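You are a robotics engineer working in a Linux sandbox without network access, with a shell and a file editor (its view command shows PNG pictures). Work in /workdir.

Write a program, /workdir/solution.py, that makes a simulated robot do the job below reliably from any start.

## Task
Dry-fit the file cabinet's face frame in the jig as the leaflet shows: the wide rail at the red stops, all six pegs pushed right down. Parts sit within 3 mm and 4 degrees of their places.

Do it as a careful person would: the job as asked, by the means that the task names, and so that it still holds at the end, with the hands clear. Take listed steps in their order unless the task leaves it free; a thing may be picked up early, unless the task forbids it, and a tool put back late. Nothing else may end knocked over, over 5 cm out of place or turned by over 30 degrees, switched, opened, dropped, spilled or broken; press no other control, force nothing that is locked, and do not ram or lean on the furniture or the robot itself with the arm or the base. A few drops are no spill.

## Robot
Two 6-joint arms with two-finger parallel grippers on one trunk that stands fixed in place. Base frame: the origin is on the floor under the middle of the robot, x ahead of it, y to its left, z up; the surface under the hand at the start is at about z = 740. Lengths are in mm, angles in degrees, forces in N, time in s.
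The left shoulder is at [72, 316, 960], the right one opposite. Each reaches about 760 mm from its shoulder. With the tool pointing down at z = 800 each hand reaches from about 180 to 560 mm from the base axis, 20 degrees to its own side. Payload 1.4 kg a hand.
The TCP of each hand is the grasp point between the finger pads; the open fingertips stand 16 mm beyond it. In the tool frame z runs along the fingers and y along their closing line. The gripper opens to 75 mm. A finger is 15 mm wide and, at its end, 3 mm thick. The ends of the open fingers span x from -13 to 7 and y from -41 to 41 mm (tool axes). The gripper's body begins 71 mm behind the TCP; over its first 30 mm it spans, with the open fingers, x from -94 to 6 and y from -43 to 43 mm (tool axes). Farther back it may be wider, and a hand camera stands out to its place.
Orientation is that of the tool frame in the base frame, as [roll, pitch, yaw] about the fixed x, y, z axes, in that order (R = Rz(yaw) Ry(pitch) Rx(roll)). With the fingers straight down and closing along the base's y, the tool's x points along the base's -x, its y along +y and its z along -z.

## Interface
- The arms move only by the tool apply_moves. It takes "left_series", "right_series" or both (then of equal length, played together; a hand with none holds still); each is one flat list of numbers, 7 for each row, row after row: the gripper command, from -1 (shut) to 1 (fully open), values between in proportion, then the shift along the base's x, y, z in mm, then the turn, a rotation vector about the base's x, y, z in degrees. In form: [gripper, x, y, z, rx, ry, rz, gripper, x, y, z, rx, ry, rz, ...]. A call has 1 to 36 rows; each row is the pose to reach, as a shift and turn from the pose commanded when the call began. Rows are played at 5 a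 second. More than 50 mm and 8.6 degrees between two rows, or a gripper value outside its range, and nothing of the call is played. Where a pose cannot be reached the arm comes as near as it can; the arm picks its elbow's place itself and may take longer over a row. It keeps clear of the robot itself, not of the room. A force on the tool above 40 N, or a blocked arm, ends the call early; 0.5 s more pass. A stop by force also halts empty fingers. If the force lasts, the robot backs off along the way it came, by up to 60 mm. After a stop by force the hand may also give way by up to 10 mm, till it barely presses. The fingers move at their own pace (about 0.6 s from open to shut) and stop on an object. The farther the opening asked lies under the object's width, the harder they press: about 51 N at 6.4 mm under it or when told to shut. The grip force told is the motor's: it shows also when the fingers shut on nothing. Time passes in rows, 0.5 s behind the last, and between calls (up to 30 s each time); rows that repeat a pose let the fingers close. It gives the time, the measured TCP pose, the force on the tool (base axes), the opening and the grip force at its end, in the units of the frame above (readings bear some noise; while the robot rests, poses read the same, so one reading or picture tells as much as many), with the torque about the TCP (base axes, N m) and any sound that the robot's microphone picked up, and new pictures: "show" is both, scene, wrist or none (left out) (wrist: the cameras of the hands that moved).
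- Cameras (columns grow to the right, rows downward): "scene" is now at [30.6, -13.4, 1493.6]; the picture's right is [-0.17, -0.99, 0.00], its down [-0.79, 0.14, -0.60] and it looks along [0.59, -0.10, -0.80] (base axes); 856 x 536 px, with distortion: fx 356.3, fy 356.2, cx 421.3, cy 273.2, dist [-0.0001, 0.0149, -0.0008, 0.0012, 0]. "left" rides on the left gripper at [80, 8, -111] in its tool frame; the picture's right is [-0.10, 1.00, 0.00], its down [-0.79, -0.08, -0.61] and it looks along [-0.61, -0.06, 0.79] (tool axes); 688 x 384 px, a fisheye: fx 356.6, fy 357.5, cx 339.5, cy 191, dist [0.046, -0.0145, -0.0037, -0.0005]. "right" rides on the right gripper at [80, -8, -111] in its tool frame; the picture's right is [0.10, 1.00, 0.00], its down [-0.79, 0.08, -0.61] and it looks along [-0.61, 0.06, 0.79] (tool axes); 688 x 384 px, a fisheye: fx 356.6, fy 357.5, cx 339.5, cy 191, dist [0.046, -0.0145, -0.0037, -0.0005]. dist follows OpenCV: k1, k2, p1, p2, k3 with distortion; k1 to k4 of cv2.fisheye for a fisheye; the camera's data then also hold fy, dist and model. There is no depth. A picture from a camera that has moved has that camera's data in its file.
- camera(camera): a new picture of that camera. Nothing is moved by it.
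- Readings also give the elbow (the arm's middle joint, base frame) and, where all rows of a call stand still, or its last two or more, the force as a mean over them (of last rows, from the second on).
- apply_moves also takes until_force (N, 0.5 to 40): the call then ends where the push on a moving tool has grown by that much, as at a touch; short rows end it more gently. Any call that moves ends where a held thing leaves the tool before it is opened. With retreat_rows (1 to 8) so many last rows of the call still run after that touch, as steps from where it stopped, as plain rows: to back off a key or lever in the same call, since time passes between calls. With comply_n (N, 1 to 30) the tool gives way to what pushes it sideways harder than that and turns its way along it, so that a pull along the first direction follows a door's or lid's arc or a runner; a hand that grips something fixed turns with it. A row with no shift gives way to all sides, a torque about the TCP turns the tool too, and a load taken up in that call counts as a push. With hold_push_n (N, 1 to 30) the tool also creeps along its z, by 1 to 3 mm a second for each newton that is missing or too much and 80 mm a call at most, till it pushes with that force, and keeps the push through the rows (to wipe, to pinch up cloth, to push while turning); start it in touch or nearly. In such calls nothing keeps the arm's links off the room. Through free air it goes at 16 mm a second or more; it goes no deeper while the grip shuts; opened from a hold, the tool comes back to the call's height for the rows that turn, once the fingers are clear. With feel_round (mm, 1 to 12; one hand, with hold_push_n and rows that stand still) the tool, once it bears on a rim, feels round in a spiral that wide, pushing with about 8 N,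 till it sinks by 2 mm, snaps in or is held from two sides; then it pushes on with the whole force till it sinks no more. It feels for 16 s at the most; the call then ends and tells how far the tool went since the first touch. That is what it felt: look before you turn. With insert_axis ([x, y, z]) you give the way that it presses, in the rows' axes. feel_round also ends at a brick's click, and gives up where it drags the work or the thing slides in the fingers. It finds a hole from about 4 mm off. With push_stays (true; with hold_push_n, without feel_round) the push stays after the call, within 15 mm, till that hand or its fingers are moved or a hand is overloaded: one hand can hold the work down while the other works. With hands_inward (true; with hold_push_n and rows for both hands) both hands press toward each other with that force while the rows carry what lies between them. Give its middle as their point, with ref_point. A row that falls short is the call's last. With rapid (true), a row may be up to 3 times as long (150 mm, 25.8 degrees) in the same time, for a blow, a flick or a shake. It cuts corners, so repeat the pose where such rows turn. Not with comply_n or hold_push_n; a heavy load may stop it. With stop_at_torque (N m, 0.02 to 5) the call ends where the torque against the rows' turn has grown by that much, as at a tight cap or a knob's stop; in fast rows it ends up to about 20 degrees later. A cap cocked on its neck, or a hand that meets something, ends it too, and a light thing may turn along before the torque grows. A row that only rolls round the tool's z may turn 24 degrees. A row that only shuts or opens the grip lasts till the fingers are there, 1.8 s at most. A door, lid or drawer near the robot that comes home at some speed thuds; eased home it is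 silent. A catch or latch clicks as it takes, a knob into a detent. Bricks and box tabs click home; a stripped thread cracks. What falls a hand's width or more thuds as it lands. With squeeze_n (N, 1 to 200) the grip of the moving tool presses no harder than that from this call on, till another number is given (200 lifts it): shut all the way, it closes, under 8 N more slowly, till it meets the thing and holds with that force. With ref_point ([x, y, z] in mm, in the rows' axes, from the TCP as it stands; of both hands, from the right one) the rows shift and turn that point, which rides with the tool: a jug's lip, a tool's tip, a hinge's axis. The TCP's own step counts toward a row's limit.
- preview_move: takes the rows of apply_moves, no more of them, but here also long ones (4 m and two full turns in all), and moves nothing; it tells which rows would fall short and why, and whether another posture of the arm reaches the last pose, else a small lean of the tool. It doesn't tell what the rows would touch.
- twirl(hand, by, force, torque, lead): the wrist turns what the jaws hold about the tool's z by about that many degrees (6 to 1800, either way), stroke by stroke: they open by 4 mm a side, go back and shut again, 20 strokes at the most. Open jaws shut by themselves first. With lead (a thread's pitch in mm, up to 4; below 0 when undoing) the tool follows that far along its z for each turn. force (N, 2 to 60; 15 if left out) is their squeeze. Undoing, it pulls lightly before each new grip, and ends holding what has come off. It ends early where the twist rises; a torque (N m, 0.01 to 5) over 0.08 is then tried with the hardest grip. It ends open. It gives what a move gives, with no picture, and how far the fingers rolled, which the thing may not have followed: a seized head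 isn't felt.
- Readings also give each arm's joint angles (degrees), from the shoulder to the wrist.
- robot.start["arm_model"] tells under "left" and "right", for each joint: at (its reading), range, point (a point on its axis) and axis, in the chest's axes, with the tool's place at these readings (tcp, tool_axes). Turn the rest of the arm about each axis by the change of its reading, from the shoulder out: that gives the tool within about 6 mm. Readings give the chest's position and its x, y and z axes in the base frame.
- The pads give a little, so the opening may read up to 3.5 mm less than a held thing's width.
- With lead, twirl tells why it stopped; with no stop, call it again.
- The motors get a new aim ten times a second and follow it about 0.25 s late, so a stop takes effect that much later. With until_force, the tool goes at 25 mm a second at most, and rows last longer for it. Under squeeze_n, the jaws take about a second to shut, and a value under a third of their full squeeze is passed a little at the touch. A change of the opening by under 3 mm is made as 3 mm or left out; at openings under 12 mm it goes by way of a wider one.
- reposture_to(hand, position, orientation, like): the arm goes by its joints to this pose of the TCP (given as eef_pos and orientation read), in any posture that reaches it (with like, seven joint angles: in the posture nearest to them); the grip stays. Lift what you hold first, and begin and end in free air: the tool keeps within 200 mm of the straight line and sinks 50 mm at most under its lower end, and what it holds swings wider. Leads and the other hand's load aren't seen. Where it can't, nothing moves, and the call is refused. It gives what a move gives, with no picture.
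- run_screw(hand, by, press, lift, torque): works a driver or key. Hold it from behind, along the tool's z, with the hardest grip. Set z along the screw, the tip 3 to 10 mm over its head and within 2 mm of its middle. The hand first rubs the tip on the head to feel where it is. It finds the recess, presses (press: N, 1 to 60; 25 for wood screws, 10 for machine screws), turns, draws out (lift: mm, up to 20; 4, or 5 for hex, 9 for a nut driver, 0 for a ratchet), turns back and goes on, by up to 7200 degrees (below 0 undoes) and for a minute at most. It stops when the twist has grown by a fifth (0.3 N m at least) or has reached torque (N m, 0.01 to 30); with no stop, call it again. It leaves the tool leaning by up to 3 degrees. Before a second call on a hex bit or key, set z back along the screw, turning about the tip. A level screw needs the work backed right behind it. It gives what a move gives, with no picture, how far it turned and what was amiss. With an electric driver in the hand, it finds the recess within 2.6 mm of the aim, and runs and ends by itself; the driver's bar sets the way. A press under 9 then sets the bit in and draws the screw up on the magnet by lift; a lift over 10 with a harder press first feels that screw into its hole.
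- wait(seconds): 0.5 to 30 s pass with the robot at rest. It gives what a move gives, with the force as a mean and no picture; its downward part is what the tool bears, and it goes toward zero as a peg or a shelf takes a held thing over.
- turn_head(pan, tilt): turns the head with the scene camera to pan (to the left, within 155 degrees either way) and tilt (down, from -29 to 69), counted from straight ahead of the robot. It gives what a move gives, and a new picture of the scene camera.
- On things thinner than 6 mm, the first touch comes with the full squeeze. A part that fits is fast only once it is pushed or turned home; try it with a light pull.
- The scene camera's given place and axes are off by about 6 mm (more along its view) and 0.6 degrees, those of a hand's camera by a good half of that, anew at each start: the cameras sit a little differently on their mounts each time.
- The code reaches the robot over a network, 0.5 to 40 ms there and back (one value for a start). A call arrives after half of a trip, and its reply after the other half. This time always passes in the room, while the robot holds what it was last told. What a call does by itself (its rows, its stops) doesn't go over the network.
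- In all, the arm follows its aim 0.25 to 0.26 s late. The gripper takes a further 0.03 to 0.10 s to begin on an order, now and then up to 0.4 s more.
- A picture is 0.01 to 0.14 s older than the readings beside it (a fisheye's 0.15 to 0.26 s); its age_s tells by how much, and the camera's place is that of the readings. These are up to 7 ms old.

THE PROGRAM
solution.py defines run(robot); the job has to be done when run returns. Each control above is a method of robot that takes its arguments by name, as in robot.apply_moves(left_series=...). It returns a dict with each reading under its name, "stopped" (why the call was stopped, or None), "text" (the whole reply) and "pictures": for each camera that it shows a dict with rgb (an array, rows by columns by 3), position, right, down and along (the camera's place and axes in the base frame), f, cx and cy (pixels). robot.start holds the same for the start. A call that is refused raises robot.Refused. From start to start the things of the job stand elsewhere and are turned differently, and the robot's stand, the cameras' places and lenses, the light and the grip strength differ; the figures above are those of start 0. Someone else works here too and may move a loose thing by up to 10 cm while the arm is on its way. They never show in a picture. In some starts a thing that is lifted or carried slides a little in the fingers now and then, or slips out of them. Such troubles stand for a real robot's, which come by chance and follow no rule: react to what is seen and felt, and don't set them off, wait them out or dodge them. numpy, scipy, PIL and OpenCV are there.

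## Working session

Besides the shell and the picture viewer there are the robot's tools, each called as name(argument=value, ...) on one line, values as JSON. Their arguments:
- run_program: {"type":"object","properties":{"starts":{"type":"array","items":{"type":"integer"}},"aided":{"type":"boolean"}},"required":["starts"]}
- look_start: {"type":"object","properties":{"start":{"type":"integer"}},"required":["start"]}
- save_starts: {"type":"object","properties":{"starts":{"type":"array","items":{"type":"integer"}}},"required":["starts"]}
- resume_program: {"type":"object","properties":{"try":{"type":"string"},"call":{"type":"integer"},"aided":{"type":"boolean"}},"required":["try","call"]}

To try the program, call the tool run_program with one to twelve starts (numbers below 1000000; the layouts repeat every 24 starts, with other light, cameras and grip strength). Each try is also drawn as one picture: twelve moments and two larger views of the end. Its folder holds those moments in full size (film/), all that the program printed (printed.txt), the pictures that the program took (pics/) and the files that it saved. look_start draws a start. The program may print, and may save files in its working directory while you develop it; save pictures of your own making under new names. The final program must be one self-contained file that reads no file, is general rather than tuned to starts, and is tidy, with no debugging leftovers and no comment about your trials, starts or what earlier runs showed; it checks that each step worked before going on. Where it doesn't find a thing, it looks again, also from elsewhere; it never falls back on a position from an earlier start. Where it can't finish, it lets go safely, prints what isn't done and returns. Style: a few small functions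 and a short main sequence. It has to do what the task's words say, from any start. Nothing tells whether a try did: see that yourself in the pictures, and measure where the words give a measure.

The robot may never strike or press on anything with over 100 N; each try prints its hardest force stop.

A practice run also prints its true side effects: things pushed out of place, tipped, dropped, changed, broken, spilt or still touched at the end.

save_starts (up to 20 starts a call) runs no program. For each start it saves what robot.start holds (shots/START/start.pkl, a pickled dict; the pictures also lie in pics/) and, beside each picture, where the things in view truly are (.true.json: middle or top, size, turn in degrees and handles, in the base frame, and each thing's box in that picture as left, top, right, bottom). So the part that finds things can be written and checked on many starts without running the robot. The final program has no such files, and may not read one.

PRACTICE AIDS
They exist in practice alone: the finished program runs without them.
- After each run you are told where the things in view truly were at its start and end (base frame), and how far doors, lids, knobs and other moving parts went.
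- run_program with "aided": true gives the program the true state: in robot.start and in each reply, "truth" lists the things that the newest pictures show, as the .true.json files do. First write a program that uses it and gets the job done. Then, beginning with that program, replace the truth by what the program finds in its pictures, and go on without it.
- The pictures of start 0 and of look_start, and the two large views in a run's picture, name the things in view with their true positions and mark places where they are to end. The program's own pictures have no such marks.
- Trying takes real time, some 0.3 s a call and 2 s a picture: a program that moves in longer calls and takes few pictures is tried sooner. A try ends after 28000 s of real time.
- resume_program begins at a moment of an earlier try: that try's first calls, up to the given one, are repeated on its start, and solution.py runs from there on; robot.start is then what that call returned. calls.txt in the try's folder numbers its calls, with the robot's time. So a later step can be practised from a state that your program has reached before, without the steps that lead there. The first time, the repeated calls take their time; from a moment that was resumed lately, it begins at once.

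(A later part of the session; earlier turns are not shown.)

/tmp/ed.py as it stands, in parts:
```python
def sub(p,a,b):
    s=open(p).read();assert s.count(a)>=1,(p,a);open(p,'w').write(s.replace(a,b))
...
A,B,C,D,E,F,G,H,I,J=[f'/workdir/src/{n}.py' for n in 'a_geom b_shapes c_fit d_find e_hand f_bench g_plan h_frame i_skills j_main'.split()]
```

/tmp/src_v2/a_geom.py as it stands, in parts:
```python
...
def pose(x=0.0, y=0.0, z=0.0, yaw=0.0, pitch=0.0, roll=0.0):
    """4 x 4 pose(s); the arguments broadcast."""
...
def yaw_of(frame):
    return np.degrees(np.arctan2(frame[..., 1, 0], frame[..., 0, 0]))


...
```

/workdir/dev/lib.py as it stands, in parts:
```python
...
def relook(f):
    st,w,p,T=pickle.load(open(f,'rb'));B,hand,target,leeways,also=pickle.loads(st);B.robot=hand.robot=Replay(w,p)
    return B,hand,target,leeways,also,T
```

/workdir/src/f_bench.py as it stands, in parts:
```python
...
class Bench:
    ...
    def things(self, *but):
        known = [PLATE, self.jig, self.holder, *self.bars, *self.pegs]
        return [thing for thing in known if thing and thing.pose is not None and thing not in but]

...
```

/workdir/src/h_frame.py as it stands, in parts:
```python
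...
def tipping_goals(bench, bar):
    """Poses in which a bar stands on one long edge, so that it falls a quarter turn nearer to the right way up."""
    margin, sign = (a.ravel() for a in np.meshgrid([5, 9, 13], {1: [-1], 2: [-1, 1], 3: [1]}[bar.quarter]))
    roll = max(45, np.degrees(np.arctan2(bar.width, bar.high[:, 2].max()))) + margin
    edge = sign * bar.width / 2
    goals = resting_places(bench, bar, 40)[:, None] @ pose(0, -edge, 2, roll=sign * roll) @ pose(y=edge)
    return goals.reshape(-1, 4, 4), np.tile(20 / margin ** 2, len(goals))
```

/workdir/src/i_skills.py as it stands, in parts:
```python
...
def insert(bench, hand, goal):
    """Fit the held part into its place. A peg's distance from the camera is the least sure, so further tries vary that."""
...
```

```bash
cd /workdir; cat /tmp/t8.py; cat /tmp/ed.py; cat /tmp/sum /tmp/lq; cat dev/lib.py; cat dev/build.py
```

```text
import sys; sys.path.insert(0,'/workdir/dev')
import lib; from lib import *
L=[];lib.log=lambda *a:L.append(a);lib.show=lambda *a:None
for d in sys.argv[1:]:
  for i in (0,1,2,3,4):
    out=[]
    for q in (2,1,3):
        B,*_=relook(sorted(glob.glob(d+'/look*.pkl'))[6]);old=B.bars;B.bars=make_bars()
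        for a,b in zip(B.bars,old): a.pose=b.pose
        B.bars[:2]=sorted(B.bars[:2],key=lambda b:-b.pose[1,3]);B.bars[3:]=sorted(B.bars[3:],key=lambda b:-b.pose[1,3])
        for b in B.things(): b.quarter=0;b.tries=0
        P=places(B)
        for k in range(i): B.bars[k].pose=P[k][1]
        b=B.bars[i];b.lay(q);L.clear();t=time.time()
        try: plan(B,b,*tipping_goals(B,b))
        except Trouble: pass
        a=L[-1];out.append(f'q{q} {a[3]:.1f} h{a[4]} {"rest" if a[6]>=a[7] else "tip%d"%(a[6]%3)} {a[8]:.1f}+{a[9]:.1f} {time.time()-t:.0f}s')
    print(d[5:],B.jig.pose[:2,3].round(),b.name[:4],' | '.join(out),flush=True)
def sub(p,a,b):
    s=open(p).read();assert s.count(a)>=1,(p,a);open(p,'w').write(s.replace(a,b))
def cut(p,a,b,new):
    s=open(p).read();i=s.index(a);j=s.index(b,i) if b else len(s);open(p,'w').write(s[:i]+new+s[j:])
A,B,C,D,E,F,G,H,I,J=[f'/workdir/src/{n}.py' for n in 'a_geom b_shapes c_fit d_find e_hand f_bench g_plan h_frame i_skills j_main'.split()]
#!/bin/bash
# summary of runs
for d in "$@"; do echo "== $d: $(tail -1 $d/calls.txt | cut -d' ' -f1-3) tips $(grep -c ^tip $d/log.txt) nudges $(grep -c '^nudge ' $d/log.txt) plans $(grep -c ^plan $d/log.txt) | $(tail -1 $d/printed.txt | cut -c1-80)"; grep -E "^TROUBLE" $d/log.txt | cut -c9-150; done
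#!/bin/bash
grep -v -E "^(l|r) [0-9]+ lag|^route|peg\?|in sight|^easiest|anchors|^(time|left_|right_|chest|head|STOP|stopped)" "$@" | sed -E 's/^(look [a-z]+) \[[^]]*\] (.{0,60}).*/\1 \2/; s/^survey.*/survey/' | awk '/^ pic/{printf " p%s",$2;next}{printf "\n%s",substr($0,1,130)}'
import glob,pickle,sys,time,os
for f in sorted(glob.glob('/workdir/src/[a-z]_*.py')): exec(compile(open(f).read(),f,'exec'))
np.set_printoptions(precision=2,suppress=True,linewidth=170)
def save(n,im): cv2.imwrite('/workdir/v/'+n+'.png',im[:,:,::-1] if im.ndim==3 else im)
def overlay(view,bodies,sc=1.,shade=True):
    im=view.rgb.copy()
    if shade: im=(im*(1,1,1)+(1-view.clear[...,None])*(0,0,50)).clip(0,255).astype(np.uint8)
    im=cv2.resize(im,None,fx=sc,fy=sc,interpolation=cv2.INTER_CUBIC)
    for b in bodies:
        P=apply(b.pose,b.edges(view.pose[:3,3])[:,:3]);P=P[view.sees(P,bodies)]
        for u in view.project(P): cv2.circle(im,tuple(np.int32(((u+.5)*sc-.5)*16)),10,(0,255,0),-1,cv2.LINE_AA,4)
    return im
def grid(ims,cols,size=None):
    size=size or ims[0].shape[1::-1];ims=[i if i.shape[1::-1]==tuple(size) else cv2.resize(i,size,interpolation=cv2.INTER_AREA) for i in ims]
    while len(ims)%cols: ims.append(ims[0]*0)
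    return np.vstack([np.hstack(ims[i:i+cols]) for i in range(0,len(ims),cols)])
def shots(run): return pickle.load(open(run+'/log.pkl','rb'))['shots']
def read_pose(r,h): return pose(*r[h+'_eef_pos'],*r[h+'_orientation'][::-1])
def tbodies(truth):
    out=[]
    for t in truth:
        x,y,z=t['centre'];n=t['name']
        if 'maple stile' in n: b=make_stile();b.pose=pose(x,y,740 if z<753 else z-9.5,t['yaw'])
        elif 'maple rail' in n: b=make_rail(n.replace('maple ',''),t['size'][0]);b.pose=pose(x,y,740 if z<753 else z-9.5,t['yaw']+90)
        elif 'walnut peg' in n: b=Peg(pose(x,y,z,t['yaw'],t['tilt']))
        else: continue
        out.append(b)
    return out
def tworld(st):
    import json
    T=json.load(open(f'/workdir/shots/{st%24}/pics/000_scene.true.json'))
    T=T['things'] if isinstance(T,dict) else T
    pg=np.array([t['centre'] for t in T if 'walnut peg' in t['name'] and t['centre'][2]==766])
    y=pg[0,1];jx=[x for x in(382,432,482) if abs((pg[0,0]-(x-32)+105+21)%42-21)<2][0]
    H=make_holder();H.pose=pose(jx-32,y,740);J=make_jig();J.pose=pose(jx,y-485,TABLE+BOARD)
    return J,H
_LOG={'n':0,'f':None}
def log(*a):
    if _LOG['f'] is None: _LOG['f']=open('log.txt','w') if '/runs/' in os.getcwd() else sys.stdout
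    import re
    print(re.sub(r'\[ +','[',re.sub(' +',' ',' '.join(str(np.round(x,2) if isinstance(x,(float,np.floating)) else x) for x in a))),file=_LOG['f'],flush=True)
def show(views,things):
    _LOG['n']+=1;log('   pic',_LOG['n'])
    if '/runs/' in os.getcwd():
        for k,v in enumerate(views): cv2.imwrite(f"o{_LOG['n']:03d}_{k}.jpg",overlay(v,things,1.5)[:,:,::-1])
class Spy:
    """counts calls, keeps truth"""
    def __init__(s,r): s.r=r;s.start=r.start;s.Refused=r.Refused;s.n=0;s.truth=r.start.get('truth');s.text='';s.last={}
    def __getattr__(s,k):
        def f(**kw):
            s.n+=1;o=getattr(s.r,k)(**kw);s.text=o.get('text','')
            if o.get('truth'): s.truth=o['truth']
            if k in('wait','camera'): s.last[k]=o
            return o
        return f
def snap(B,tag=''):
    if not SNAP: return
    r=B.robot;B.robot=None
    for h in B.hands: h.robot=None
    name=f"{os.path.basename(os.getcwd())}_{r.n}";pickle.dump(B,open(f'/workdir/dev/snaps/{name}.pkl','wb'));log('SNAP',name,tag)
    B.robot=r
    for h in B.hands: h.robot=r
def load(name,r):
    B=pickle.load(open(f'/workdir/dev/snaps/{name}.pkl','rb'));B.robot=r;r.n=int(name.split('_')[-1])
    for h in B.hands: h.robot=r
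    return B
def tcmp(B,th):
    if not B.robot.truth: return
    B.robot.camera(camera='scene')
    T=[t for t in B.robot.truth if th.name.split()[-1] in t['name']];c=apply(th.pose,[(0,0,0 if th.name=='peg' else 9.5)])[0];t=min(T,key=lambda t:norm(t['centre']-c))
    log('TRUTH',t['centre'],t['yaw'],t['tilt'],t['foot_top_z'],'est',c,yaw_of(th.pose),'jig',B.jig.pose[:2,3])
SNAP=False;DUMP=True
def _pack(im): return cv2.imencode('.png',im)[1]
_vi=View.__init__
def _vinit(s,p): _vi(s,p);s.src={k:v for k,v in p.items() if k!='rgb'}
View.__init__=_vinit
View.__getstate__=lambda s:dict(src=s.src,rgb=_pack(s.rgb),clear=_pack(s.clear.astype(np.uint8)),pose=s.pose,tint=getattr(s,'tint',None))
def _vset(s,d):
    s.__init__(dict(d['src'],rgb=cv2.imdecode(d['rgb'],1)));s.clear=cv2.imdecode(d['clear'],0).astype(np.float32);s.pose=d['pose'];s.tint=d['tint']
View.__setstate__=_vset
_look=Bench.look
def _dlook(B,hand,target=None,leeways=(),also=()):
    if not(DUMP and '/runs/' in os.getcwd()): return _look(B,hand,target,leeways,also)
    r=B.robot;keep=B.views,[h.sight for h in B.hands];B.robot=None;B.views=[]
    for h in B.hands: h.robot=h.sight=None
    st=pickle.dumps((B,hand,target,leeways,also));B.robot=r;B.views=keep[0]
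    for h,v in zip(B.hands,keep[1]): h.robot=r;h.sight=v
    try: return _look(B,hand,target,leeways,also)
    finally:
        c=r.last['camera'];p=dict(c['pictures'][hand.name]);p['rgb']=_pack(p['rgb']);w={k:v for k,v in r.last['wait'].items() if k.startswith(hand.name)}
        pickle.dump((st,w,p,c.get('truth')),open(f"look{_LOG['n']:03d}.pkl",'wb'))
Bench.look=_dlook
class Replay:
    def __init__(s,w,p): s.w=w;s.p=dict(p,rgb=cv2.imdecode(p['rgb'],1));s.truth=None
    def wait(s,seconds): return s.w
    def camera(s,camera): return {'pictures':{camera:s.p}}
def relook(f):
    st,w,p,T=pickle.load(open(f,'rb'));B,hand,target,leeways,also=pickle.loads(st);B.robot=hand.robot=Replay(w,p)
    return B,hand,target,leeways,also,T
import glob,re,ast
s=''.join(open(f).read() for f in sorted(glob.glob('/workdir/src/[a-z]_*.py')))
s='\n'.join(l for l in s.split('\n') if not re.match(r'\s*(log|show|snap|tcmp)\(|\s*robot = Spy',l))
s=s.replace('shares = fit(views, bodies','fit(views, bodies')
t=ast.parse(s)
# unused locals / globals
names=[n for n in ast.walk(t) if isinstance(n,ast.Name)]
for f in ast.walk(t):
    if isinstance(f,ast.FunctionDef):
        st={n.id for n in ast.walk(f) if isinstance(n,ast.Name) and isinstance(n.ctx,ast.Store)}|{a.arg for a in f.args.args}
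        ld={n.id for n in ast.walk(f) if isinstance(n,ast.Name) and isinstance(n.ctx,ast.Load)}
        if st-ld-{'_','self'}: print('unused in',f.name,st-ld-{'_','self'})
        if len(re.findall(r'\b'+f.name+r'\b',s))<2 and not f.name.startswith('__'): print('unused def',f.name)
for n in t.body:
    if isinstance(n,ast.Assign):
        for m in ast.walk(n.targets[0]):
            if isinstance(m,ast.Name) and len(re.findall(r'\b'+m.id+r'\b',s))<2: print('unused global',m.id)
open('/workdir/dev/final.py','w').write(s);print(len(s.split('\n')),'lines; longest',max(map(len,s.split('\n'))))
```

View /workdir/start0/pics/000_scene.png

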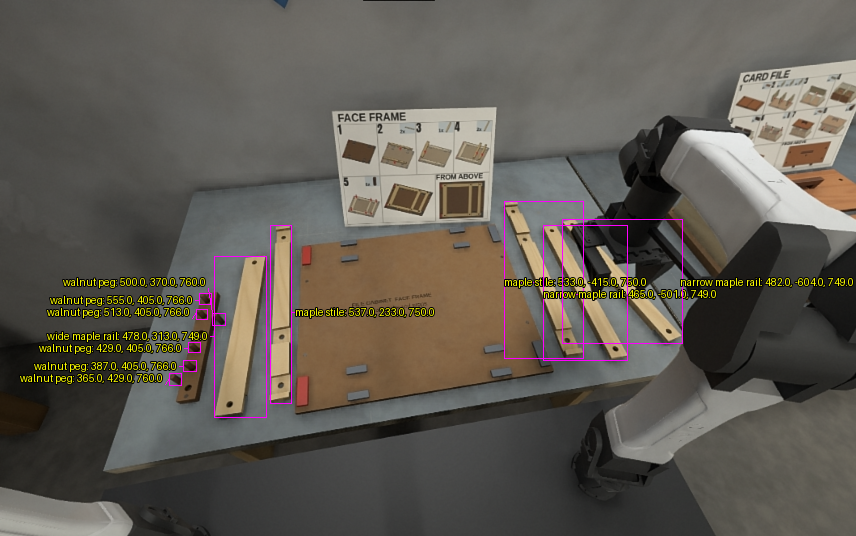

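```bash
cd /workdir; python - <<'E'
exec(open('/tmp/ed.py').read())
sub(H,"pose(0, -edge, 2, roll=sign * roll)","pose(0, -edge, 4, roll=sign * roll)")
E
OMP_NUM_THREADS=1 timeout 550 python /tmp/t8.py runs/021_start1 runs/021_start6
```

```text
021_start1 [432.  72.] stil q2 6.8 h0 tip0 0.0+6.8 4s | q1 0.1 h0 tip2 0.0+0.1 1s | q3 0.1 h0 tip2 0.0+0.1 1s
021_start1 [432.  72.] stil q2 6.9 h1 tip0 0.1+6.9 4s | q1 0.2 h1 tip2 0.0+0.1 1s | q3 0.3 h1 tip2 0.1+0.2 1s
021_start1 [432.  72.] wide q2 0.5 h0 tip1 0.0+0.5 3s | q1 0.1 h0 tip2 0.0+0.1 0s | q3 0.2 h0 tip2 0.0+0.1 0s
021_start1 [432.  72.] narr q2 0.1 h1 tip2 0.0+0.1 2s | q1 0.8 h1 rest 0.0+0.8 0s | q3 0.1 h1 tip2 0.0+0.1 0s
021_start1 [432.  72.] narr q2 0.1 h1 tip2 0.0+0.1 2s | q1 0.8 h1 rest 0.0+0.8 0s | q3 0.1 h1 tip2 0.0+0.1 0s
021_start6 [382.  12.] stil q2 563.7 h0 rest 556.0+7.7 4s | q1 141.2 h1 rest 140.3+0.9 2s | q3 140.6 h1 tip2 140.3+0.3 2s
021_start6 [382.  12.] stil q2 6.8 h1 tip0 0.0+6.8 4s | q1 0.1 h1 tip2 0.0+0.1 1s | q3 0.1 h1 tip2 0.0+0.1 1s
021_start6 [382.  12.] wide q2 0.4 h0 tip1 0.0+0.4 3s | q1 0.1 h0 tip2 0.0+0.1 0s | q3 0.3 h0 tip2 0.1+0.2 0s
021_start6 [382.  12.] narr q2 0.1 h1 tip2 0.0+0.1 3s | q1 0.7 h1 rest 0.0+0.7 1s | q3 0.1 h1 tip2 0.0+0.1 0s
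021_start6 [382.  12.] narr q2 0.1 h1 tip2 0.0+0.1 2s | q1 0.7 h1 rest 0.0+0.7 1s | q3 0.1 h1 tip2 0.0+0.1 0s
```

```bash
cd /workdir; python - <<'E'
exec(open('/tmp/ed.py').read())
sub(H,"pose(0, -edge, 4, roll=sign * roll)","pose(0, -edge, 7, roll=sign * roll)")
E
OMP_NUM_THREADS=1 timeout 550 python /tmp/t8.py runs/021_start4 ; python - <<'E'
import sys; sys.path.insert(0,'/workdir/dev')
from lib import *
B,*_=relook(sorted(glob.glob('runs/021_start6/look*.pkl'))[6])
for b in B.things(): print(b.name, b.pose[:3,3], yaw_of(b.pose))
E
```

```text
021_start4 [482.  66.] stil q2 2.6 h0 tip0 0.0+2.6 4s | q1 0.1 h0 tip2 0.0+0.1 1s | q3 0.1 h0 tip2 0.0+0.1 1s
021_start4 [482.  66.] stil q2 2.7 h1 tip0 0.0+2.6 4s | q1 0.2 h1 tip2 0.0+0.1 1s | q3 0.2 h1 tip2 0.0+0.1 1s
021_start4 [482.  66.] wide q2 0.2 h0 tip1 0.0+0.2 2s | q1 0.1 h0 tip2 0.0+0.1 0s | q3 0.2 h0 tip2 0.0+0.2 0s
021_start4 [482.  66.] narr q2 0.1 h1 tip2 0.0+0.1 2s | q1 0.9 h1 rest 0.1+0.8 0s | q3 0.1 h1 tip2 0.0+0.1 0s
021_start4 [482.  66.] narr q2 0.1 h1 tip2 0.0+0.1 2s | q1 0.9 h1 rest 0.1+0.8 0s | q3 0.1 h1 tip2 0.0+0.1 0s
plate [0. 0. 0.] 0.0
jig [381.95  12.5  752.5 ] 0.05506735844582449
holder [349.05 495.55 740.  ] 0.10823295513859571
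stile [201.2   12.03 752.5 ] -89.94668108656444
stile [ 422.7  -320.78  740.  ] 178.65093026807006
wide rail [368.23 416.7  740.  ] 1.1625744497984105
narrow rail [ 407.36 -414.77  740.  ] 9.123996921169544
narrow rail [ 395.13 -533.    740.  ] -3.594055846165748
peg [454.87 496.92 766.02] 0.12475576240557593
peg [370.92 496.98 766.02] 0.1253397907002944
peg [286.62 496.95 766.03] 0.1246827934505574
peg [521.38 497.22 760.02] -7.782162805740574e-05
peg [333.91 589.58 759.95] 0.0002726050634679011
peg [328.98 497.23 766.03] 0.127528541139949
```

run_program(starts=[6,17,19,23,1,3,5,8], aided=true)

```text
start 6: the program ran to its end; ended at 917 s after 537 calls; force stops 0; side effects: none; picture: runs/025_start6/film.png
truly, at the start (base frame, mm): maple stile middle [438.0, 349.0, 750.0], turned 2.0 degrees; maple stile middle [422.0, -314.0, 750.0], turned 179.0 degrees; wide maple rail middle [369.0, 425.0, 749.0], turned -89.0 degrees; narrow maple rail middle [407.0, -407.0, 749.0], turned -81.0 degrees; narrow maple rail middle [394.0, -525.0, 749.0], turned -94.0 degrees; walnut peg middle [334.0, 596.0, 760.0], turned -35.0 degrees; walnut peg middle [287.0, 505.0, 766.0], turned -90.0 degrees; walnut peg middle [329.0, 505.0, 766.0], turned -90.0 degrees; walnut peg middle [371.0, 505.0, 766.0], turned -90.0 degrees; walnut peg middle [521.0, 505.0, 760.0], turned 113.0 degrees; walnut peg middle [455.0, 505.0, 766.0], turned -90.0 degrees
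truly, at the end (base frame, mm): maple stile middle [201.0, 20.0, 762.0], turned -90.0 degrees; maple stile middle [563.0, 20.0, 762.0], turned -90.0 degrees; wide maple rail middle [382.0, 228.0, 761.0], turned -90.0 degrees; narrow maple rail middle [382.0, -81.0, 761.0], turned -90.0 degrees; narrow maple rail middle [381.0, -194.0, 761.0], turned -90.0 degrees; walnut peg middle [563.0, -80.0, 772.0], turned -84.0 degrees; walnut peg middle [200.0, -194.0, 772.0], turned 97.0 degrees; walnut peg middle [200.0, 228.0, 772.0], turned -121.0 degrees; walnut peg middle [562.0, -194.0, 772.0], turned 95.0 degrees; walnut peg middle [201.0, -81.0, 772.0], turned -117.0 degrees; walnut peg middle [563.0, 228.0, 772.0], turned -131.0 degrees; plywood partition middle [325.0, -840.0, 794.0], turned -90.0 degrees; thin back panel middle [405.0, -780.0, 791.0], turned 0.0 degrees
Starting over with a new look: the peg is not where it was
The face frame is fitted and pegged.

start 17: the program ran to its end; ended at 1010 s after 571 calls; force stops 0; side effects: none; picture: runs/025_start17/film.png
truly, at the start (base frame, mm): maple stile middle [436.0, 293.0, 750.0], turned 1.0 degrees; maple stile middle [460.0, -359.0, 750.0], turned 1.0 degrees; wide maple rail middle [437.0, 375.0, 749.0], turned -92.0 degrees; narrow maple rail middle [384.0, -433.0, 749.0], turned -90.0 degrees; narrow maple rail middle [418.0, -551.0, 749.0], turned -83.0 degrees; walnut peg middle [160.0, 469.0, 760.0], turned 33.0 degrees; walnut peg middle [287.0, 455.0, 766.0], turned -90.0 degrees; walnut peg middle [329.0, 455.0, 766.0], turned -90.0 degrees; walnut peg middle [391.0, 429.0, 760.0], turned 148.0 degrees; walnut peg middle [413.0, 455.0, 766.0], turned -90.0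 degrees; walnut peg middle [455.0, 455.0, 766.0], turned -90.0 degrees
truly, at the end (base frame, mm): maple stile middle [201.0, -30.0, 762.0], turned -90.0 degrees; maple stile middle [563.0, -30.0, 762.0], turned -90.0 degrees; wide maple rail middle [381.0, 178.0, 761.0], turned -90.0 degrees; narrow maple rail middle [381.0, -131.0, 761.0], turned -90.0 degrees; narrow maple rail middle [382.0, -244.0, 761.0], turned -90.0 degrees; walnut peg middle [563.0, -131.0, 772.0], turned 174.0 degrees; walnut peg middle [201.0, -244.0, 772.0], turned 158.0 degrees; walnut peg middle [200.0, -131.0, 772.0], turned -52.0 degrees; walnut peg middle [200.0, 178.0, 772.0], turned -92.0 degrees; walnut peg middle [563.0, -244.0, 772.0], turned 90.0 degrees; walnut peg middle [562.0, 178.0, 772.0], turned -100.0 degrees; thin back panel middle [405.0, -830.0, 791.0], turned 0.0 degrees; plywood partition middle [325.0, -890.0, 794.0], turned -90.0 degrees
Starting over with a new look: no hand can move the peg from where it is
Starting over with a new look: no hand can move the peg from where it is
Starting over with a new look: no hand can move the peg from where it is
Starting over with a new look: the fingers did not close on the peg
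The face frame is fitted and pegged.

start 19: the program ran to its end; ended at 907 s after 520 calls; force stops 0; side effects: none; picture: runs/025_start19/film.png
truly, at the start (base frame, mm): maple stile middle [423.0, 292.0, 750.0], turned 2.0 degrees; maple stile middle [429.0, -342.0, 750.0], turned 0.0 degrees; wide maple rail middle [380.0, 375.0, 749.0], turned -90.0 degrees; narrow maple rail middle [386.0, -422.0, 749.0], turned -90.0 degrees; narrow maple rail middle [388.0, -525.0, 749.0], turned 93.0 degrees; walnut peg middle [223.0, 516.0, 760.0], turned -59.0 degrees; walnut peg middle [287.0, 455.0, 766.0], turned -90.0 degrees; walnut peg middle [329.0, 455.0, 766.0], turned -90.0 degrees; walnut peg middle [371.0, 455.0, 766.0], turned -90.0 degrees; walnut peg middle [521.0, 429.0, 760.0], turned 88.0 degrees; walnut peg middle [455.0, 455.0, 766.0], turned -90.0 degrees
truly, at the end (base frame, mm): maple stile middle [201.0, -30.0, 762.0], turned -90.0 degrees; maple stile middle [563.0, -30.0, 762.0], turned -90.0 degrees; wide maple rail middle [381.0, 178.0, 761.0], turned -90.0 degrees; narrow maple rail middle [382.0, -131.0, 761.0], turned -90.0 degrees; narrow maple rail middle [381.0, -244.0, 761.0], turned 90.0 degrees; walnut peg middle [563.0, -131.0, 772.0], turned -109.0 degrees; walnut peg middle [562.0, -244.0, 772.0], turned 110.0 degrees; walnut peg middle [201.0, -131.0, 772.0], turned -118.0 degrees; walnut peg middle [200.0, -245.0, 772.0], turned -107.0 degrees; walnut peg middle [201.0, 178.0, 772.0], turned -144.0 degrees; walnut peg middle [562.0, 179.0, 772.0], turned -100.0 degrees
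Starting over with a new look: the left arm stopped: stopped in row 7 (left hand): the held thing left the tool; the commanded pose is now the measured one
The face frame is fitted and pegged.

start 23: the program ran to its end; ended at 983 s after 562 calls; force stops 0; side effects: none; picture: runs/025_start23/film.png
truly, at the start (base frame, mm): maple stile middle [435.0, 235.0, 750.0], turned 0.0 degrees; maple stile middle [446.0, -404.0, 750.0], turned -4.0 degrees; wide maple rail middle [376.0, 316.0, 749.0], turned -87.0 degrees; narrow maple rail middle [404.0, -500.0, 749.0], turned -90.0 degrees; narrow maple rail middle [414.0, -591.0, 749.0], turned -90.0 degrees; walnut peg middle [171.0, 428.0, 760.0], turned 104.0 degrees; walnut peg middle [287.0, 405.0, 766.0], turned -90.0 degrees; walnut peg middle [329.0, 405.0, 766.0], turned -90.0 degrees; walnut peg middle [371.0, 405.0, 766.0], turned -90.0 degrees; walnut peg middle [413.0, 405.0, 766.0], turned -90.0 degrees; walnut peg middle [455.0, 405.0, 766.0], turned -90.0 degrees
truly, at the end (base frame, mm): maple stile middle [201.0, -80.0, 762.0], turned -90.0 degrees; maple stile middle [563.0, -80.0, 762.0], turned -90.0 degrees; wide maple rail middle [382.0, 128.0, 761.0], turned -90.0 degrees; narrow maple rail middle [382.0, -181.0, 761.0], turned -90.0 degrees; narrow maple rail middle [383.0, -294.0, 761.0], turned -90.0 degrees; walnut peg middle [176.0, 433.0, 760.0], turned 106.0 degrees; walnut peg middle [201.0, 128.0, 772.0], turned -122.0 degrees; walnut peg middle [201.0, -181.0, 772.0], turned -123.0 degrees; walnut peg middle [562.0, 128.0, 772.0], turned 80.0 degrees; walnut peg middle [564.0, -294.0, 772.0], turned -169.0 degrees; walnut peg middle [202.0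, -295.0, 772.0], turned 169.0 degrees
Starting over with a new look: the left arm stopped: stopped in row 23 (left hand): the held thing left the tool; the commanded pose is now the measured one
Starting over with a new look: no hand can move the peg from where it is
Starting over with a new look: the left arm stopped: a pose is out of reach
Starting over with a new look: the left arm stopped: a pose is out of reach
Starting over with a new look: the left arm stopped: a pose is out of reach
Starting over with a new look: the left arm stopped: a pose is out of reach
Starting over with a new look: the left arm stopped: a pose is out of reach
Starting over with a new look: the left arm stopped: a pose is out of reach
Starting over with a new look: the left arm stopped: a pose is out of reach
Starting over with a new look: the left arm stopped: a pose is out of reach
Starting over with a new look: the left arm stopped: a pose is out of reach
Starting over with a new look: the left arm stopped: a pose is out of reach
Starting over with a new look: the left arm stopped: a pose is out of reach
Starting over with a new look: the left arm stopped: a pose is out of reach
Starting over with a new look: the left arm stopped: a pose is out of reach
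Starting over with a new look: the left arm stopped: a pose is out of reach
Starting over with a new look: the left arm stopped: a pose is out of reach
Starting over with a new look: the left arm stopped: a pose is out of reach
Starting over with a new look: the left arm stopped: a pose is out of reach
Starting over with a new look: the left arm stopped: a pose is out of reach
Not in place: peg

start 1: the program ran to its end; ended at 869 s after 532 calls; force stops 0; side effects: none; picture: runs/025_start1/film.png
truly, at the start (base frame, mm): maple stile middle [454.0, 391.0, 750.0], turned -2.0 degrees; maple stile middle [568.0, -255.0, 750.0], turned -2.0 degrees; wide maple rail middle [387.0, 477.0, 749.0], turned -87.0 degrees; narrow maple rail middle [501.0, -372.0, 749.0], turned -89.0 degrees; narrow maple rail middle [418.0, -469.0, 749.0], turned -99.0 degrees; walnut peg middle [202.0, 565.0, 760.0], turned 45.0 degrees; walnut peg middle [337.0, 555.0, 766.0], turned -90.0 degrees; walnut peg middle [379.0, 555.0, 766.0], turned -90.0 degrees; walnut peg middle [421.0, 555.0, 766.0], turned -90.0 degrees; walnut peg middle [463.0, 555.0, 766.0], turned -90.0 degrees; walnut peg middle [505.0, 555.0, 766.0], turned -90.0 degrees
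truly, at the end (base frame, mm): maple stile middle [251.0, 70.0, 762.0], turned -90.0 degrees; maple stile middle [613.0, 70.0, 762.0], turned -90.0 degrees; wide maple rail middle [431.0, 278.0, 761.0], turned -90.0 degrees; narrow maple rail middle [432.0, -31.0, 761.0], turned -90.0 degrees; narrow maple rail middle [431.0, -144.0, 761.0], turned -90.0 degrees; walnut peg middle [612.0, -144.0, 772.0], turned -114.0 degrees; walnut peg middle [250.0, -31.0, 772.0], turned 160.0 degrees; walnut peg middle [250.0, -143.0, 772.0], turned -55.0 degrees; walnut peg middle [250.0, 278.0, 772.0], turned -22.0 degrees; walnut peg middle [613.0, 278.0, 772.0], turned 9.0 degrees; walnut peg middle [613.0, -31.0, 772.0], turned -160.0 degrees; plywood partition middle [375.0, -790.0, 794.0], turned -90.0 degrees; thin back panel middle [455.0, -730.0, 791.0], turned 0.0 degrees; right grooved side middle [375.0, -850.0, 794.0], turned -90.0 degrees
Starting over with a new look: the peg would not go in
The face frame is fitted and pegged.

start 3: the program ran to its end; ended at 910 s after 528 calls; force stops 0; side effects: none; picture: runs/025_start3/film.png
truly, at the start (base frame, mm): maple stile middle [507.0, 292.0, 750.0], turned 3.0 degrees; maple stile middle [463.0, -356.0, 750.0], turned 0.0 degrees; wide maple rail middle [426.0, 378.0, 749.0], turned -91.0 degrees; narrow maple rail middle [369.0, -425.0, 749.0], turned -93.0 degrees; narrow maple rail middle [436.0, -540.0, 749.0], turned -92.0 degrees; walnut peg middle [326.0, 512.0, 760.0], turned -44.0 degrees; walnut peg middle [287.0, 455.0, 766.0], turned -90.0 degrees; walnut peg middle [329.0, 455.0, 766.0], turned -90.0 degrees; walnut peg middle [371.0, 455.0, 766.0], turned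 -90.0 degrees; walnut peg middle [413.0, 455.0, 766.0], turned -90.0 degrees; walnut peg middle [455.0, 455.0, 766.0], turned -90.0 degrees
truly, at the end (base frame, mm): maple stile middle [201.0, -30.0, 762.0], turned -90.0 degrees; maple stile middle [563.0, -30.0, 762.0], turned -90.0 degrees; wide maple rail middle [383.0, 178.0, 761.0], turned -90.0 degrees; narrow maple rail middle [382.0, -131.0, 761.0], turned -90.0 degrees; narrow maple rail middle [381.0, -244.0, 761.0], turned -90.0 degrees; walnut peg middle [563.0, -131.0, 772.0], turned -93.0 degrees; walnut peg middle [562.0, -244.0, 772.0], turned -31.0 degrees; walnut peg middle [201.0, 178.0, 772.0], turned -124.0 degrees; walnut peg middle [201.0, -131.0, 772.0], turned -131.0 degrees; walnut peg middle [200.0, -244.0, 772.0], turned 170.0 degrees; walnut peg middle [564.0, 178.0, 772.0], turned 49.0 degrees
The face frame is fitted and pegged.

start 5: the program ran to its end; ended at 1014 s after 550 calls; force stops 0; side effects: none; picture: runs/025_start5/film.png
truly, at the start (base frame, mm): maple stile middle [403.0, 243.0, 750.0], turned 3.0 degrees; maple stile middle [384.0, -399.0, 750.0], turned -2.0 degrees; wide maple rail middle [453.0, 327.0, 749.0], turned -92.0 degrees; narrow maple rail middle [370.0, -468.0, 749.0], turned -92.0 degrees; narrow maple rail middle [413.0, -584.0, 749.0], turned 85.0 degrees; walnut peg middle [176.0, 455.0, 760.0], turned 1.0 degrees; walnut peg middle [240.0, 472.0, 760.0], turned -79.0 degrees; walnut peg middle [329.0, 405.0, 766.0], turned -90.0 degrees; walnut peg middle [371.0, 405.0, 766.0], turned -90.0 degrees; walnut peg middle [413.0, 405.0, 766.0], turned -90.0 degrees; walnut peg middle [455.0, 405.0, 766.0],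 turned -90.0 degrees
truly, at the end (base frame, mm): maple stile middle [201.0, -80.0, 762.0], turned -90.0 degrees; maple stile middle [563.0, -80.0, 762.0], turned -90.0 degrees; wide maple rail middle [383.0, 128.0, 761.0], turned -90.0 degrees; narrow maple rail middle [381.0, -181.0, 761.0], turned -90.0 degrees; narrow maple rail middle [381.0, -294.0, 761.0], turned 90.0 degrees; walnut peg middle [562.0, -295.0, 772.0], turned 144.0 degrees; walnut peg middle [562.0, -182.0, 772.0], turned 120.0 degrees; walnut peg middle [200.0, -181.0, 772.0], turned -52.0 degrees; walnut peg middle [201.0, 128.0, 772.0], turned -124.0 degrees; walnut peg middle [563.0, 127.0, 772.0], turned -90.0 degrees; walnut peg middle [200.0, -294.0, 772.0], turned 86.0 degrees
The face frame is fitted and pegged.

start 8: the program ran to its end; ended at 808 s after 491 calls; force stops 0; side effects: none; picture: runs/025_start8/film.png
truly, at the start (base frame, mm): maple stile middle [460.0, 395.0, 750.0], turned 0.0 degrees; maple stile middle [500.0, -269.0, 750.0], turned 2.0 degrees; wide maple rail middle [446.0, 462.0, 749.0], turned -91.0 degrees; narrow maple rail middle [453.0, -365.0, 749.0], turned -92.0 degrees; narrow maple rail middle [513.0, -438.0, 749.0], turned -91.0 degrees; walnut peg middle [251.0, 628.0, 760.0], turned 43.0 degrees; walnut peg middle [333.0, 583.0, 760.0], turned -63.0 degrees; walnut peg middle [379.0, 555.0, 766.0], turned -90.0 degrees; walnut peg middle [421.0, 555.0, 766.0], turned -90.0 degrees; walnut peg middle [491.0, 525.0, 760.0], turned -105.0 degrees; walnut peg middle [505.0, 555.0, 766.0], turned -90.0 degrees; thin back panel middle [455.0, -730.0, 791.0], turned 0.0 degrees
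truly, at the end (base frame, mm): maple stile middle [251.0, 70.0, 762.0], turned -90.0 degrees; maple stile middle [613.0, 70.0, 762.0], turned -90.0 degrees; wide maple rail middle [432.0, 278.0, 761.0], turned -90.0 degrees; narrow maple rail middle [432.0, -31.0, 761.0], turned -90.0 degrees; narrow maple rail middle [432.0, -144.0, 761.0], turned -90.0 degrees; walnut peg middle [613.0, -145.0, 772.0], turned -117.0 degrees; walnut peg middle [613.0, -31.0, 772.0], turned 157.0 degrees; walnut peg middle [251.0, -31.0, 772.0], turned 70.0 degrees; walnut peg middle [613.0, 278.0, 772.0], turned -90.0 degrees; walnut peg middle [251.0, 278.0, 772.0], turned -26.0 degrees; walnut peg middle [251.0, -144.0, 772.0], turned 57.0 degrees; plywood partition middle [375.0, -790.0, 794.0], turned -90.0 degrees; thin back panel middle [455.0, -730.0, 791.0], turned 0.0 degrees
The face frame is fitted and pegged.
```

```bash
cd /workdir; /tmp/sum runs/025*|cut -c1-170|uniq -w 60; grep -n "TROUBLE no hand" runs/025_start23/log.txt; n=$(grep -n "TROUBLE no hand" runs/025_start23/log.txt|head -1|cut -d: -f1); sed -n "$((n-3)),$((n+75))p" runs/025_start23/log.txt | cut -c1-220
```

```text
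== runs/025_start1: 532 869.0 s tips 14 nudges 1 plans 14 | The face frame is fitted and pegged.
the peg would not go in call 355
== runs/025_start17: 571 1010.2 s tips 12 nudges 1 plans 19 | The face frame is fitted and pegged.
no hand can move the peg from where it is call 467
no hand can move the peg from where it is call 472
no hand can move the peg from where it is call 475
the fingers did not close on the peg call 489
== runs/025_start19: 520 906.8 s tips 9 nudges 2 plans 15 | The face frame is fitted and pegged.
the left arm stopped: stopped in row 7 (left hand): the held thing left the tool; the commanded pose is now the measured one call 25
== runs/025_start23: 562 982.6 s tips 10 nudges 2 plans 14 | Not in place: peg
the left arm stopped: stopped in row 23 (left hand): the held thing left the tool; the commanded pose is now the measured one call 307
no hand can move the peg from where it is call 484
the left arm stopped: a pose is out of reach call 501
the left arm stopped: a pose is out of reach call 511
the left arm stopped: a pose is out of reach call 514
the left arm stopped: a pose is out of reach call 517
the left arm stopped: a pose is out of reach call 520
the left arm stopped: a pose is out of reach call 523
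the left arm stopped: a pose is out of reach call 526
the left arm stopped: a pose is out of reach call 529
the left arm stopped: a pose is out of reach call 532
the left arm stopped: a pose is out of reach call 535
the left arm stopped: a pose is out of reach call 538
the left arm stopped: a pose is out of reach call 541
the left arm stopped: a pose is out of reach call 544
the left arm stopped: a pose is out of reach call 547
the left arm stopped: a pose is out of reach call 550
the left arm stopped: a pose is out of reach call 553
the left arm stopped: a pose is out of reach call 556
the left arm stopped: a pose is out of reach call 559
== runs/025_start3: 528 910.2 s tips 11 nudges 2 plans 14 | The face frame is fitted and pegged.
== runs/025_start5: 550 1013.8 s tips 11 nudges 2 plans 14 | The face frame is fitted and pegged.
== runs/025_start6: 537 917.3 s tips 13 nudges 2 plans 13 | The face frame is fitted and pegged.
the peg is not where it was call 367
== runs/025_start8: 491 807.8 s tips 12 nudges 1 plans 14 | The face frame is fitted and pegged.
802:TROUBLE no hand can move the peg from where it is call 484
examine peg 1.0 [-0.09 -0.01 0.4 0.02 0. -0. ]
TODO 1 call 484
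plan peg [169.25 422.71 759.9 ] 6.07 0 place 2 1 4.62 1.45 to [409.31 -18.02 772.5 ] tool [-0.22 -0.6 -0.77] [0.58 0.28 -0.77]
TROUBLE no hand can move the peg from where it is call 484
l 1 lag [-0.26 0.78 -3.41 0.31 -0.16 0.04] F [4.4 -7.7 -0.8] 75.1 [248. -221. 792.]
l 8 lag [-0.17 0.88 -6.87 0.31 0.2 0.02] F [-0.4 -0.1 -1.9] 75.1 [246. -216. 834.]
route [0.04]
l 34 lag [0.26 -1.36 -1.76 -0.21 -0.24 -0.34] F [-1.9 -2.2 -1.8] 75.1 [219. 392. 930.]
l 22 lag [1.03 -1.31 -0.59 0.1 0.01 -0.41] F [-2.2 -3.3 -5.1] 75.1 [131. 537. 1000.]
 in sight holder 0.89 69.9
 in sight stile 0.97 66.54
 in sight stile 0.97 82.19
 in sight wide rail 0.77 52.02
 in sight narrow rail 1.0 49.91
 in sight narrow rail 0.83 51.21
 pic 57
survey [array([562., -87., 752.]), array([201., -86., 752.]), array([381., 121., 752.]), array([382., -301., 752.]), array([382., -188., 752.]), array([201., -187., 772.]), array([563., 122., 772.]), array([562., -301., 
TODO 1 call 491
plan peg [169.25 422.71 759.9 ] 6.27 0 place 2 1 4.82 1.45 to [409.31 -18.02 772.5 ] tool [-0.22 -0.6 -0.77] [0.58 0.28 -0.77]
route [0.04]
l 34 lag [0.1 -0.61 0.78 -0.1 0.05 -0.73] F [-0.2 0. 0.1] 28.1 [173. 446. 823.]
l 2 lag [-0.51 -1.08 -0.85 -0.43 0.2 -0.75] F [-0.9 -1.5 1.2] 28.1 [173. 432. 818.]
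 anchors 0.81 126.05 
 target 0.91 [0.24 -3.22 0.03 0. 0. 0. ]
look left [12.89 -13.11 5.1 -4.17 -3.39 1.57] jig 0.00/6 holder 0.85/118 wide r 0.19/3 peg* 0.91/22
 pic 58
l 2 lag [-0.31 1.58 0.95 0.1 -0.22 -0.56] F [-0.1 0.1 0.7] 28.1 [174. 433. 807.]
l 2 lag [-0.93 0.65 1.35 -0.06 -0.01 -0.49] F [-1.2 -2. 2. ] 28.1 [173. 429. 795.]
l 2 lag [-2.06 -0.46 1.25 -0.24 0.17 -0.56] F [-1.7 -0.3 1.6] 28.1 [172. 429. 782.]
l 1 lag [-1.21 -0.89 0.45 -0.15 -0.02 -0.32] F [-2.3 -1. 1.1] 28.1 [174. 429. 778.]
l 2 lag [-1.41 -0.79 0.45 -0.13 0.05 -0.18] F [0. -0.7 0.7] 10.5 [174. 429. 778.]
gripped [-0.47 0.63 0.75 -0.02 0.01 -0.36] 10.5
l 6 lag [-0.4 0.37 -20.65 0.01 0.01 0.01] F [1.6 0.9 -2.5] 10.5 [174. 429. 798.]
STOP time_s: 903.5
left_eef_pos: [160.4, 442.8, 792.1]
left_orientation: [174.2, -37.1, -107.5]
left_ft_force: [1.6, 0.9, -2.5]
left_moment: [0.05, 0.0, -0.04]
left_gripper_width: 10.5
left_grip_force: 49.9
left_joint angles: [-59.4, 42.5, 0.0, 113.1, 61.9, 87.9, 10.4]
left_elbow: [160.9, 470.9, 1155.0]
left hand out of reach, approached as far as the arm can: row 4 (row 4: the arm would meet the robot's body; short by 4.0 mm and 0.0 degrees)
right_eef_pos: [113.8, -547.0, 1005.1]
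right_orientation: [-176.0, 5.3, 112.6]
right_ft_force: [0.5, 0.6, 0.6]
right_moment: [-0.06, 0.01, 0.05]
right_gripper_width: 28.6
right_grip_force: 0.0
right_joint angles: [-74.3, 0.2, 0.0, 98.2, 76.0, 93.3, -6.8]
rig
TROUBLE the left arm stopped: a pose is out of reach call 501
l 3 lag [0.7 -0.56 -14.09 -0.08 0.03 -0.09] F [0.3 2.5 0.4] 10.5 [174. 429. 799.]
STOP time_s: 905.9
left_eef_pos: [161.2, 442.0, 793.2]
left_orientation: [174.2, -37.2, -107.6]
left_ft_force: [0.3, 2.5, 0.4]
left_moment: [-0.05, 0.05, -0.14]
left_gripper_width: 10.5
left_grip_force: 49.6
left_joint angles: [-59.3, 42.4, 0.0, 113.1, 62.1, 87.8, 10.5]
left_elbow: [161.1, 470.0, 1155.0]
left hand out of reach, approached as far as the arm can: row 1 (row 1: the arm would meet the robot's body; short by 5.0 mm and 0.0 degrees)
right_eef_pos: [113.8, -547.0, 1005.1]
right_orientation: [-176.0, 5.3, 112.5]
right_ft_force: [-0.7, 0.6, -0.9]
right_moment: [0.0, 0.01, 0.01]
right_gripper_width: 28.6
right_grip_force: 0.0
right_joint angles: [-74.3, 0.2, 0.0, 98.1, 76.0, 93.3, -6.8]
ri
l 1 lag [-0.4 1.1 2.94 0.19 -0.06 0.1 ] F [0.4 0.3 0.4] 10.5 [174. 430. 797.]
l 1 lag [-0.49 1.65 3.64 0.3 -0.1 0.16] F [0.5 -0.6 0.5] 10.5 [174. 429. 795.]
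l 2 lag [-0.56 0.36 3.17 0.22 -0.17 0.19] F [0.4 1.6 0.1] 10.5 [177. 433. 781.]
lowered [-3.05 -4.66 9.5 -2.05 1.13 0.01]
l 1 lag [0.19 1.5 2.94 0.38 -0.11 0.07] F [-1. 0.8 0.7] 10.5 [178. 433. 780.]
l 2 lag [-0.31 1.1 2.54 0.17 -0.13 0.03] F [0.1 -1.1 1.1] 28.6 [178. 433. 780.]
l 8 lag [-0.49 -0.67 0.09 -0.26 0.19 0.15] F [1. 0.4 -1.8] 28.6 [177. 432. 830.]
route [0.09]
```

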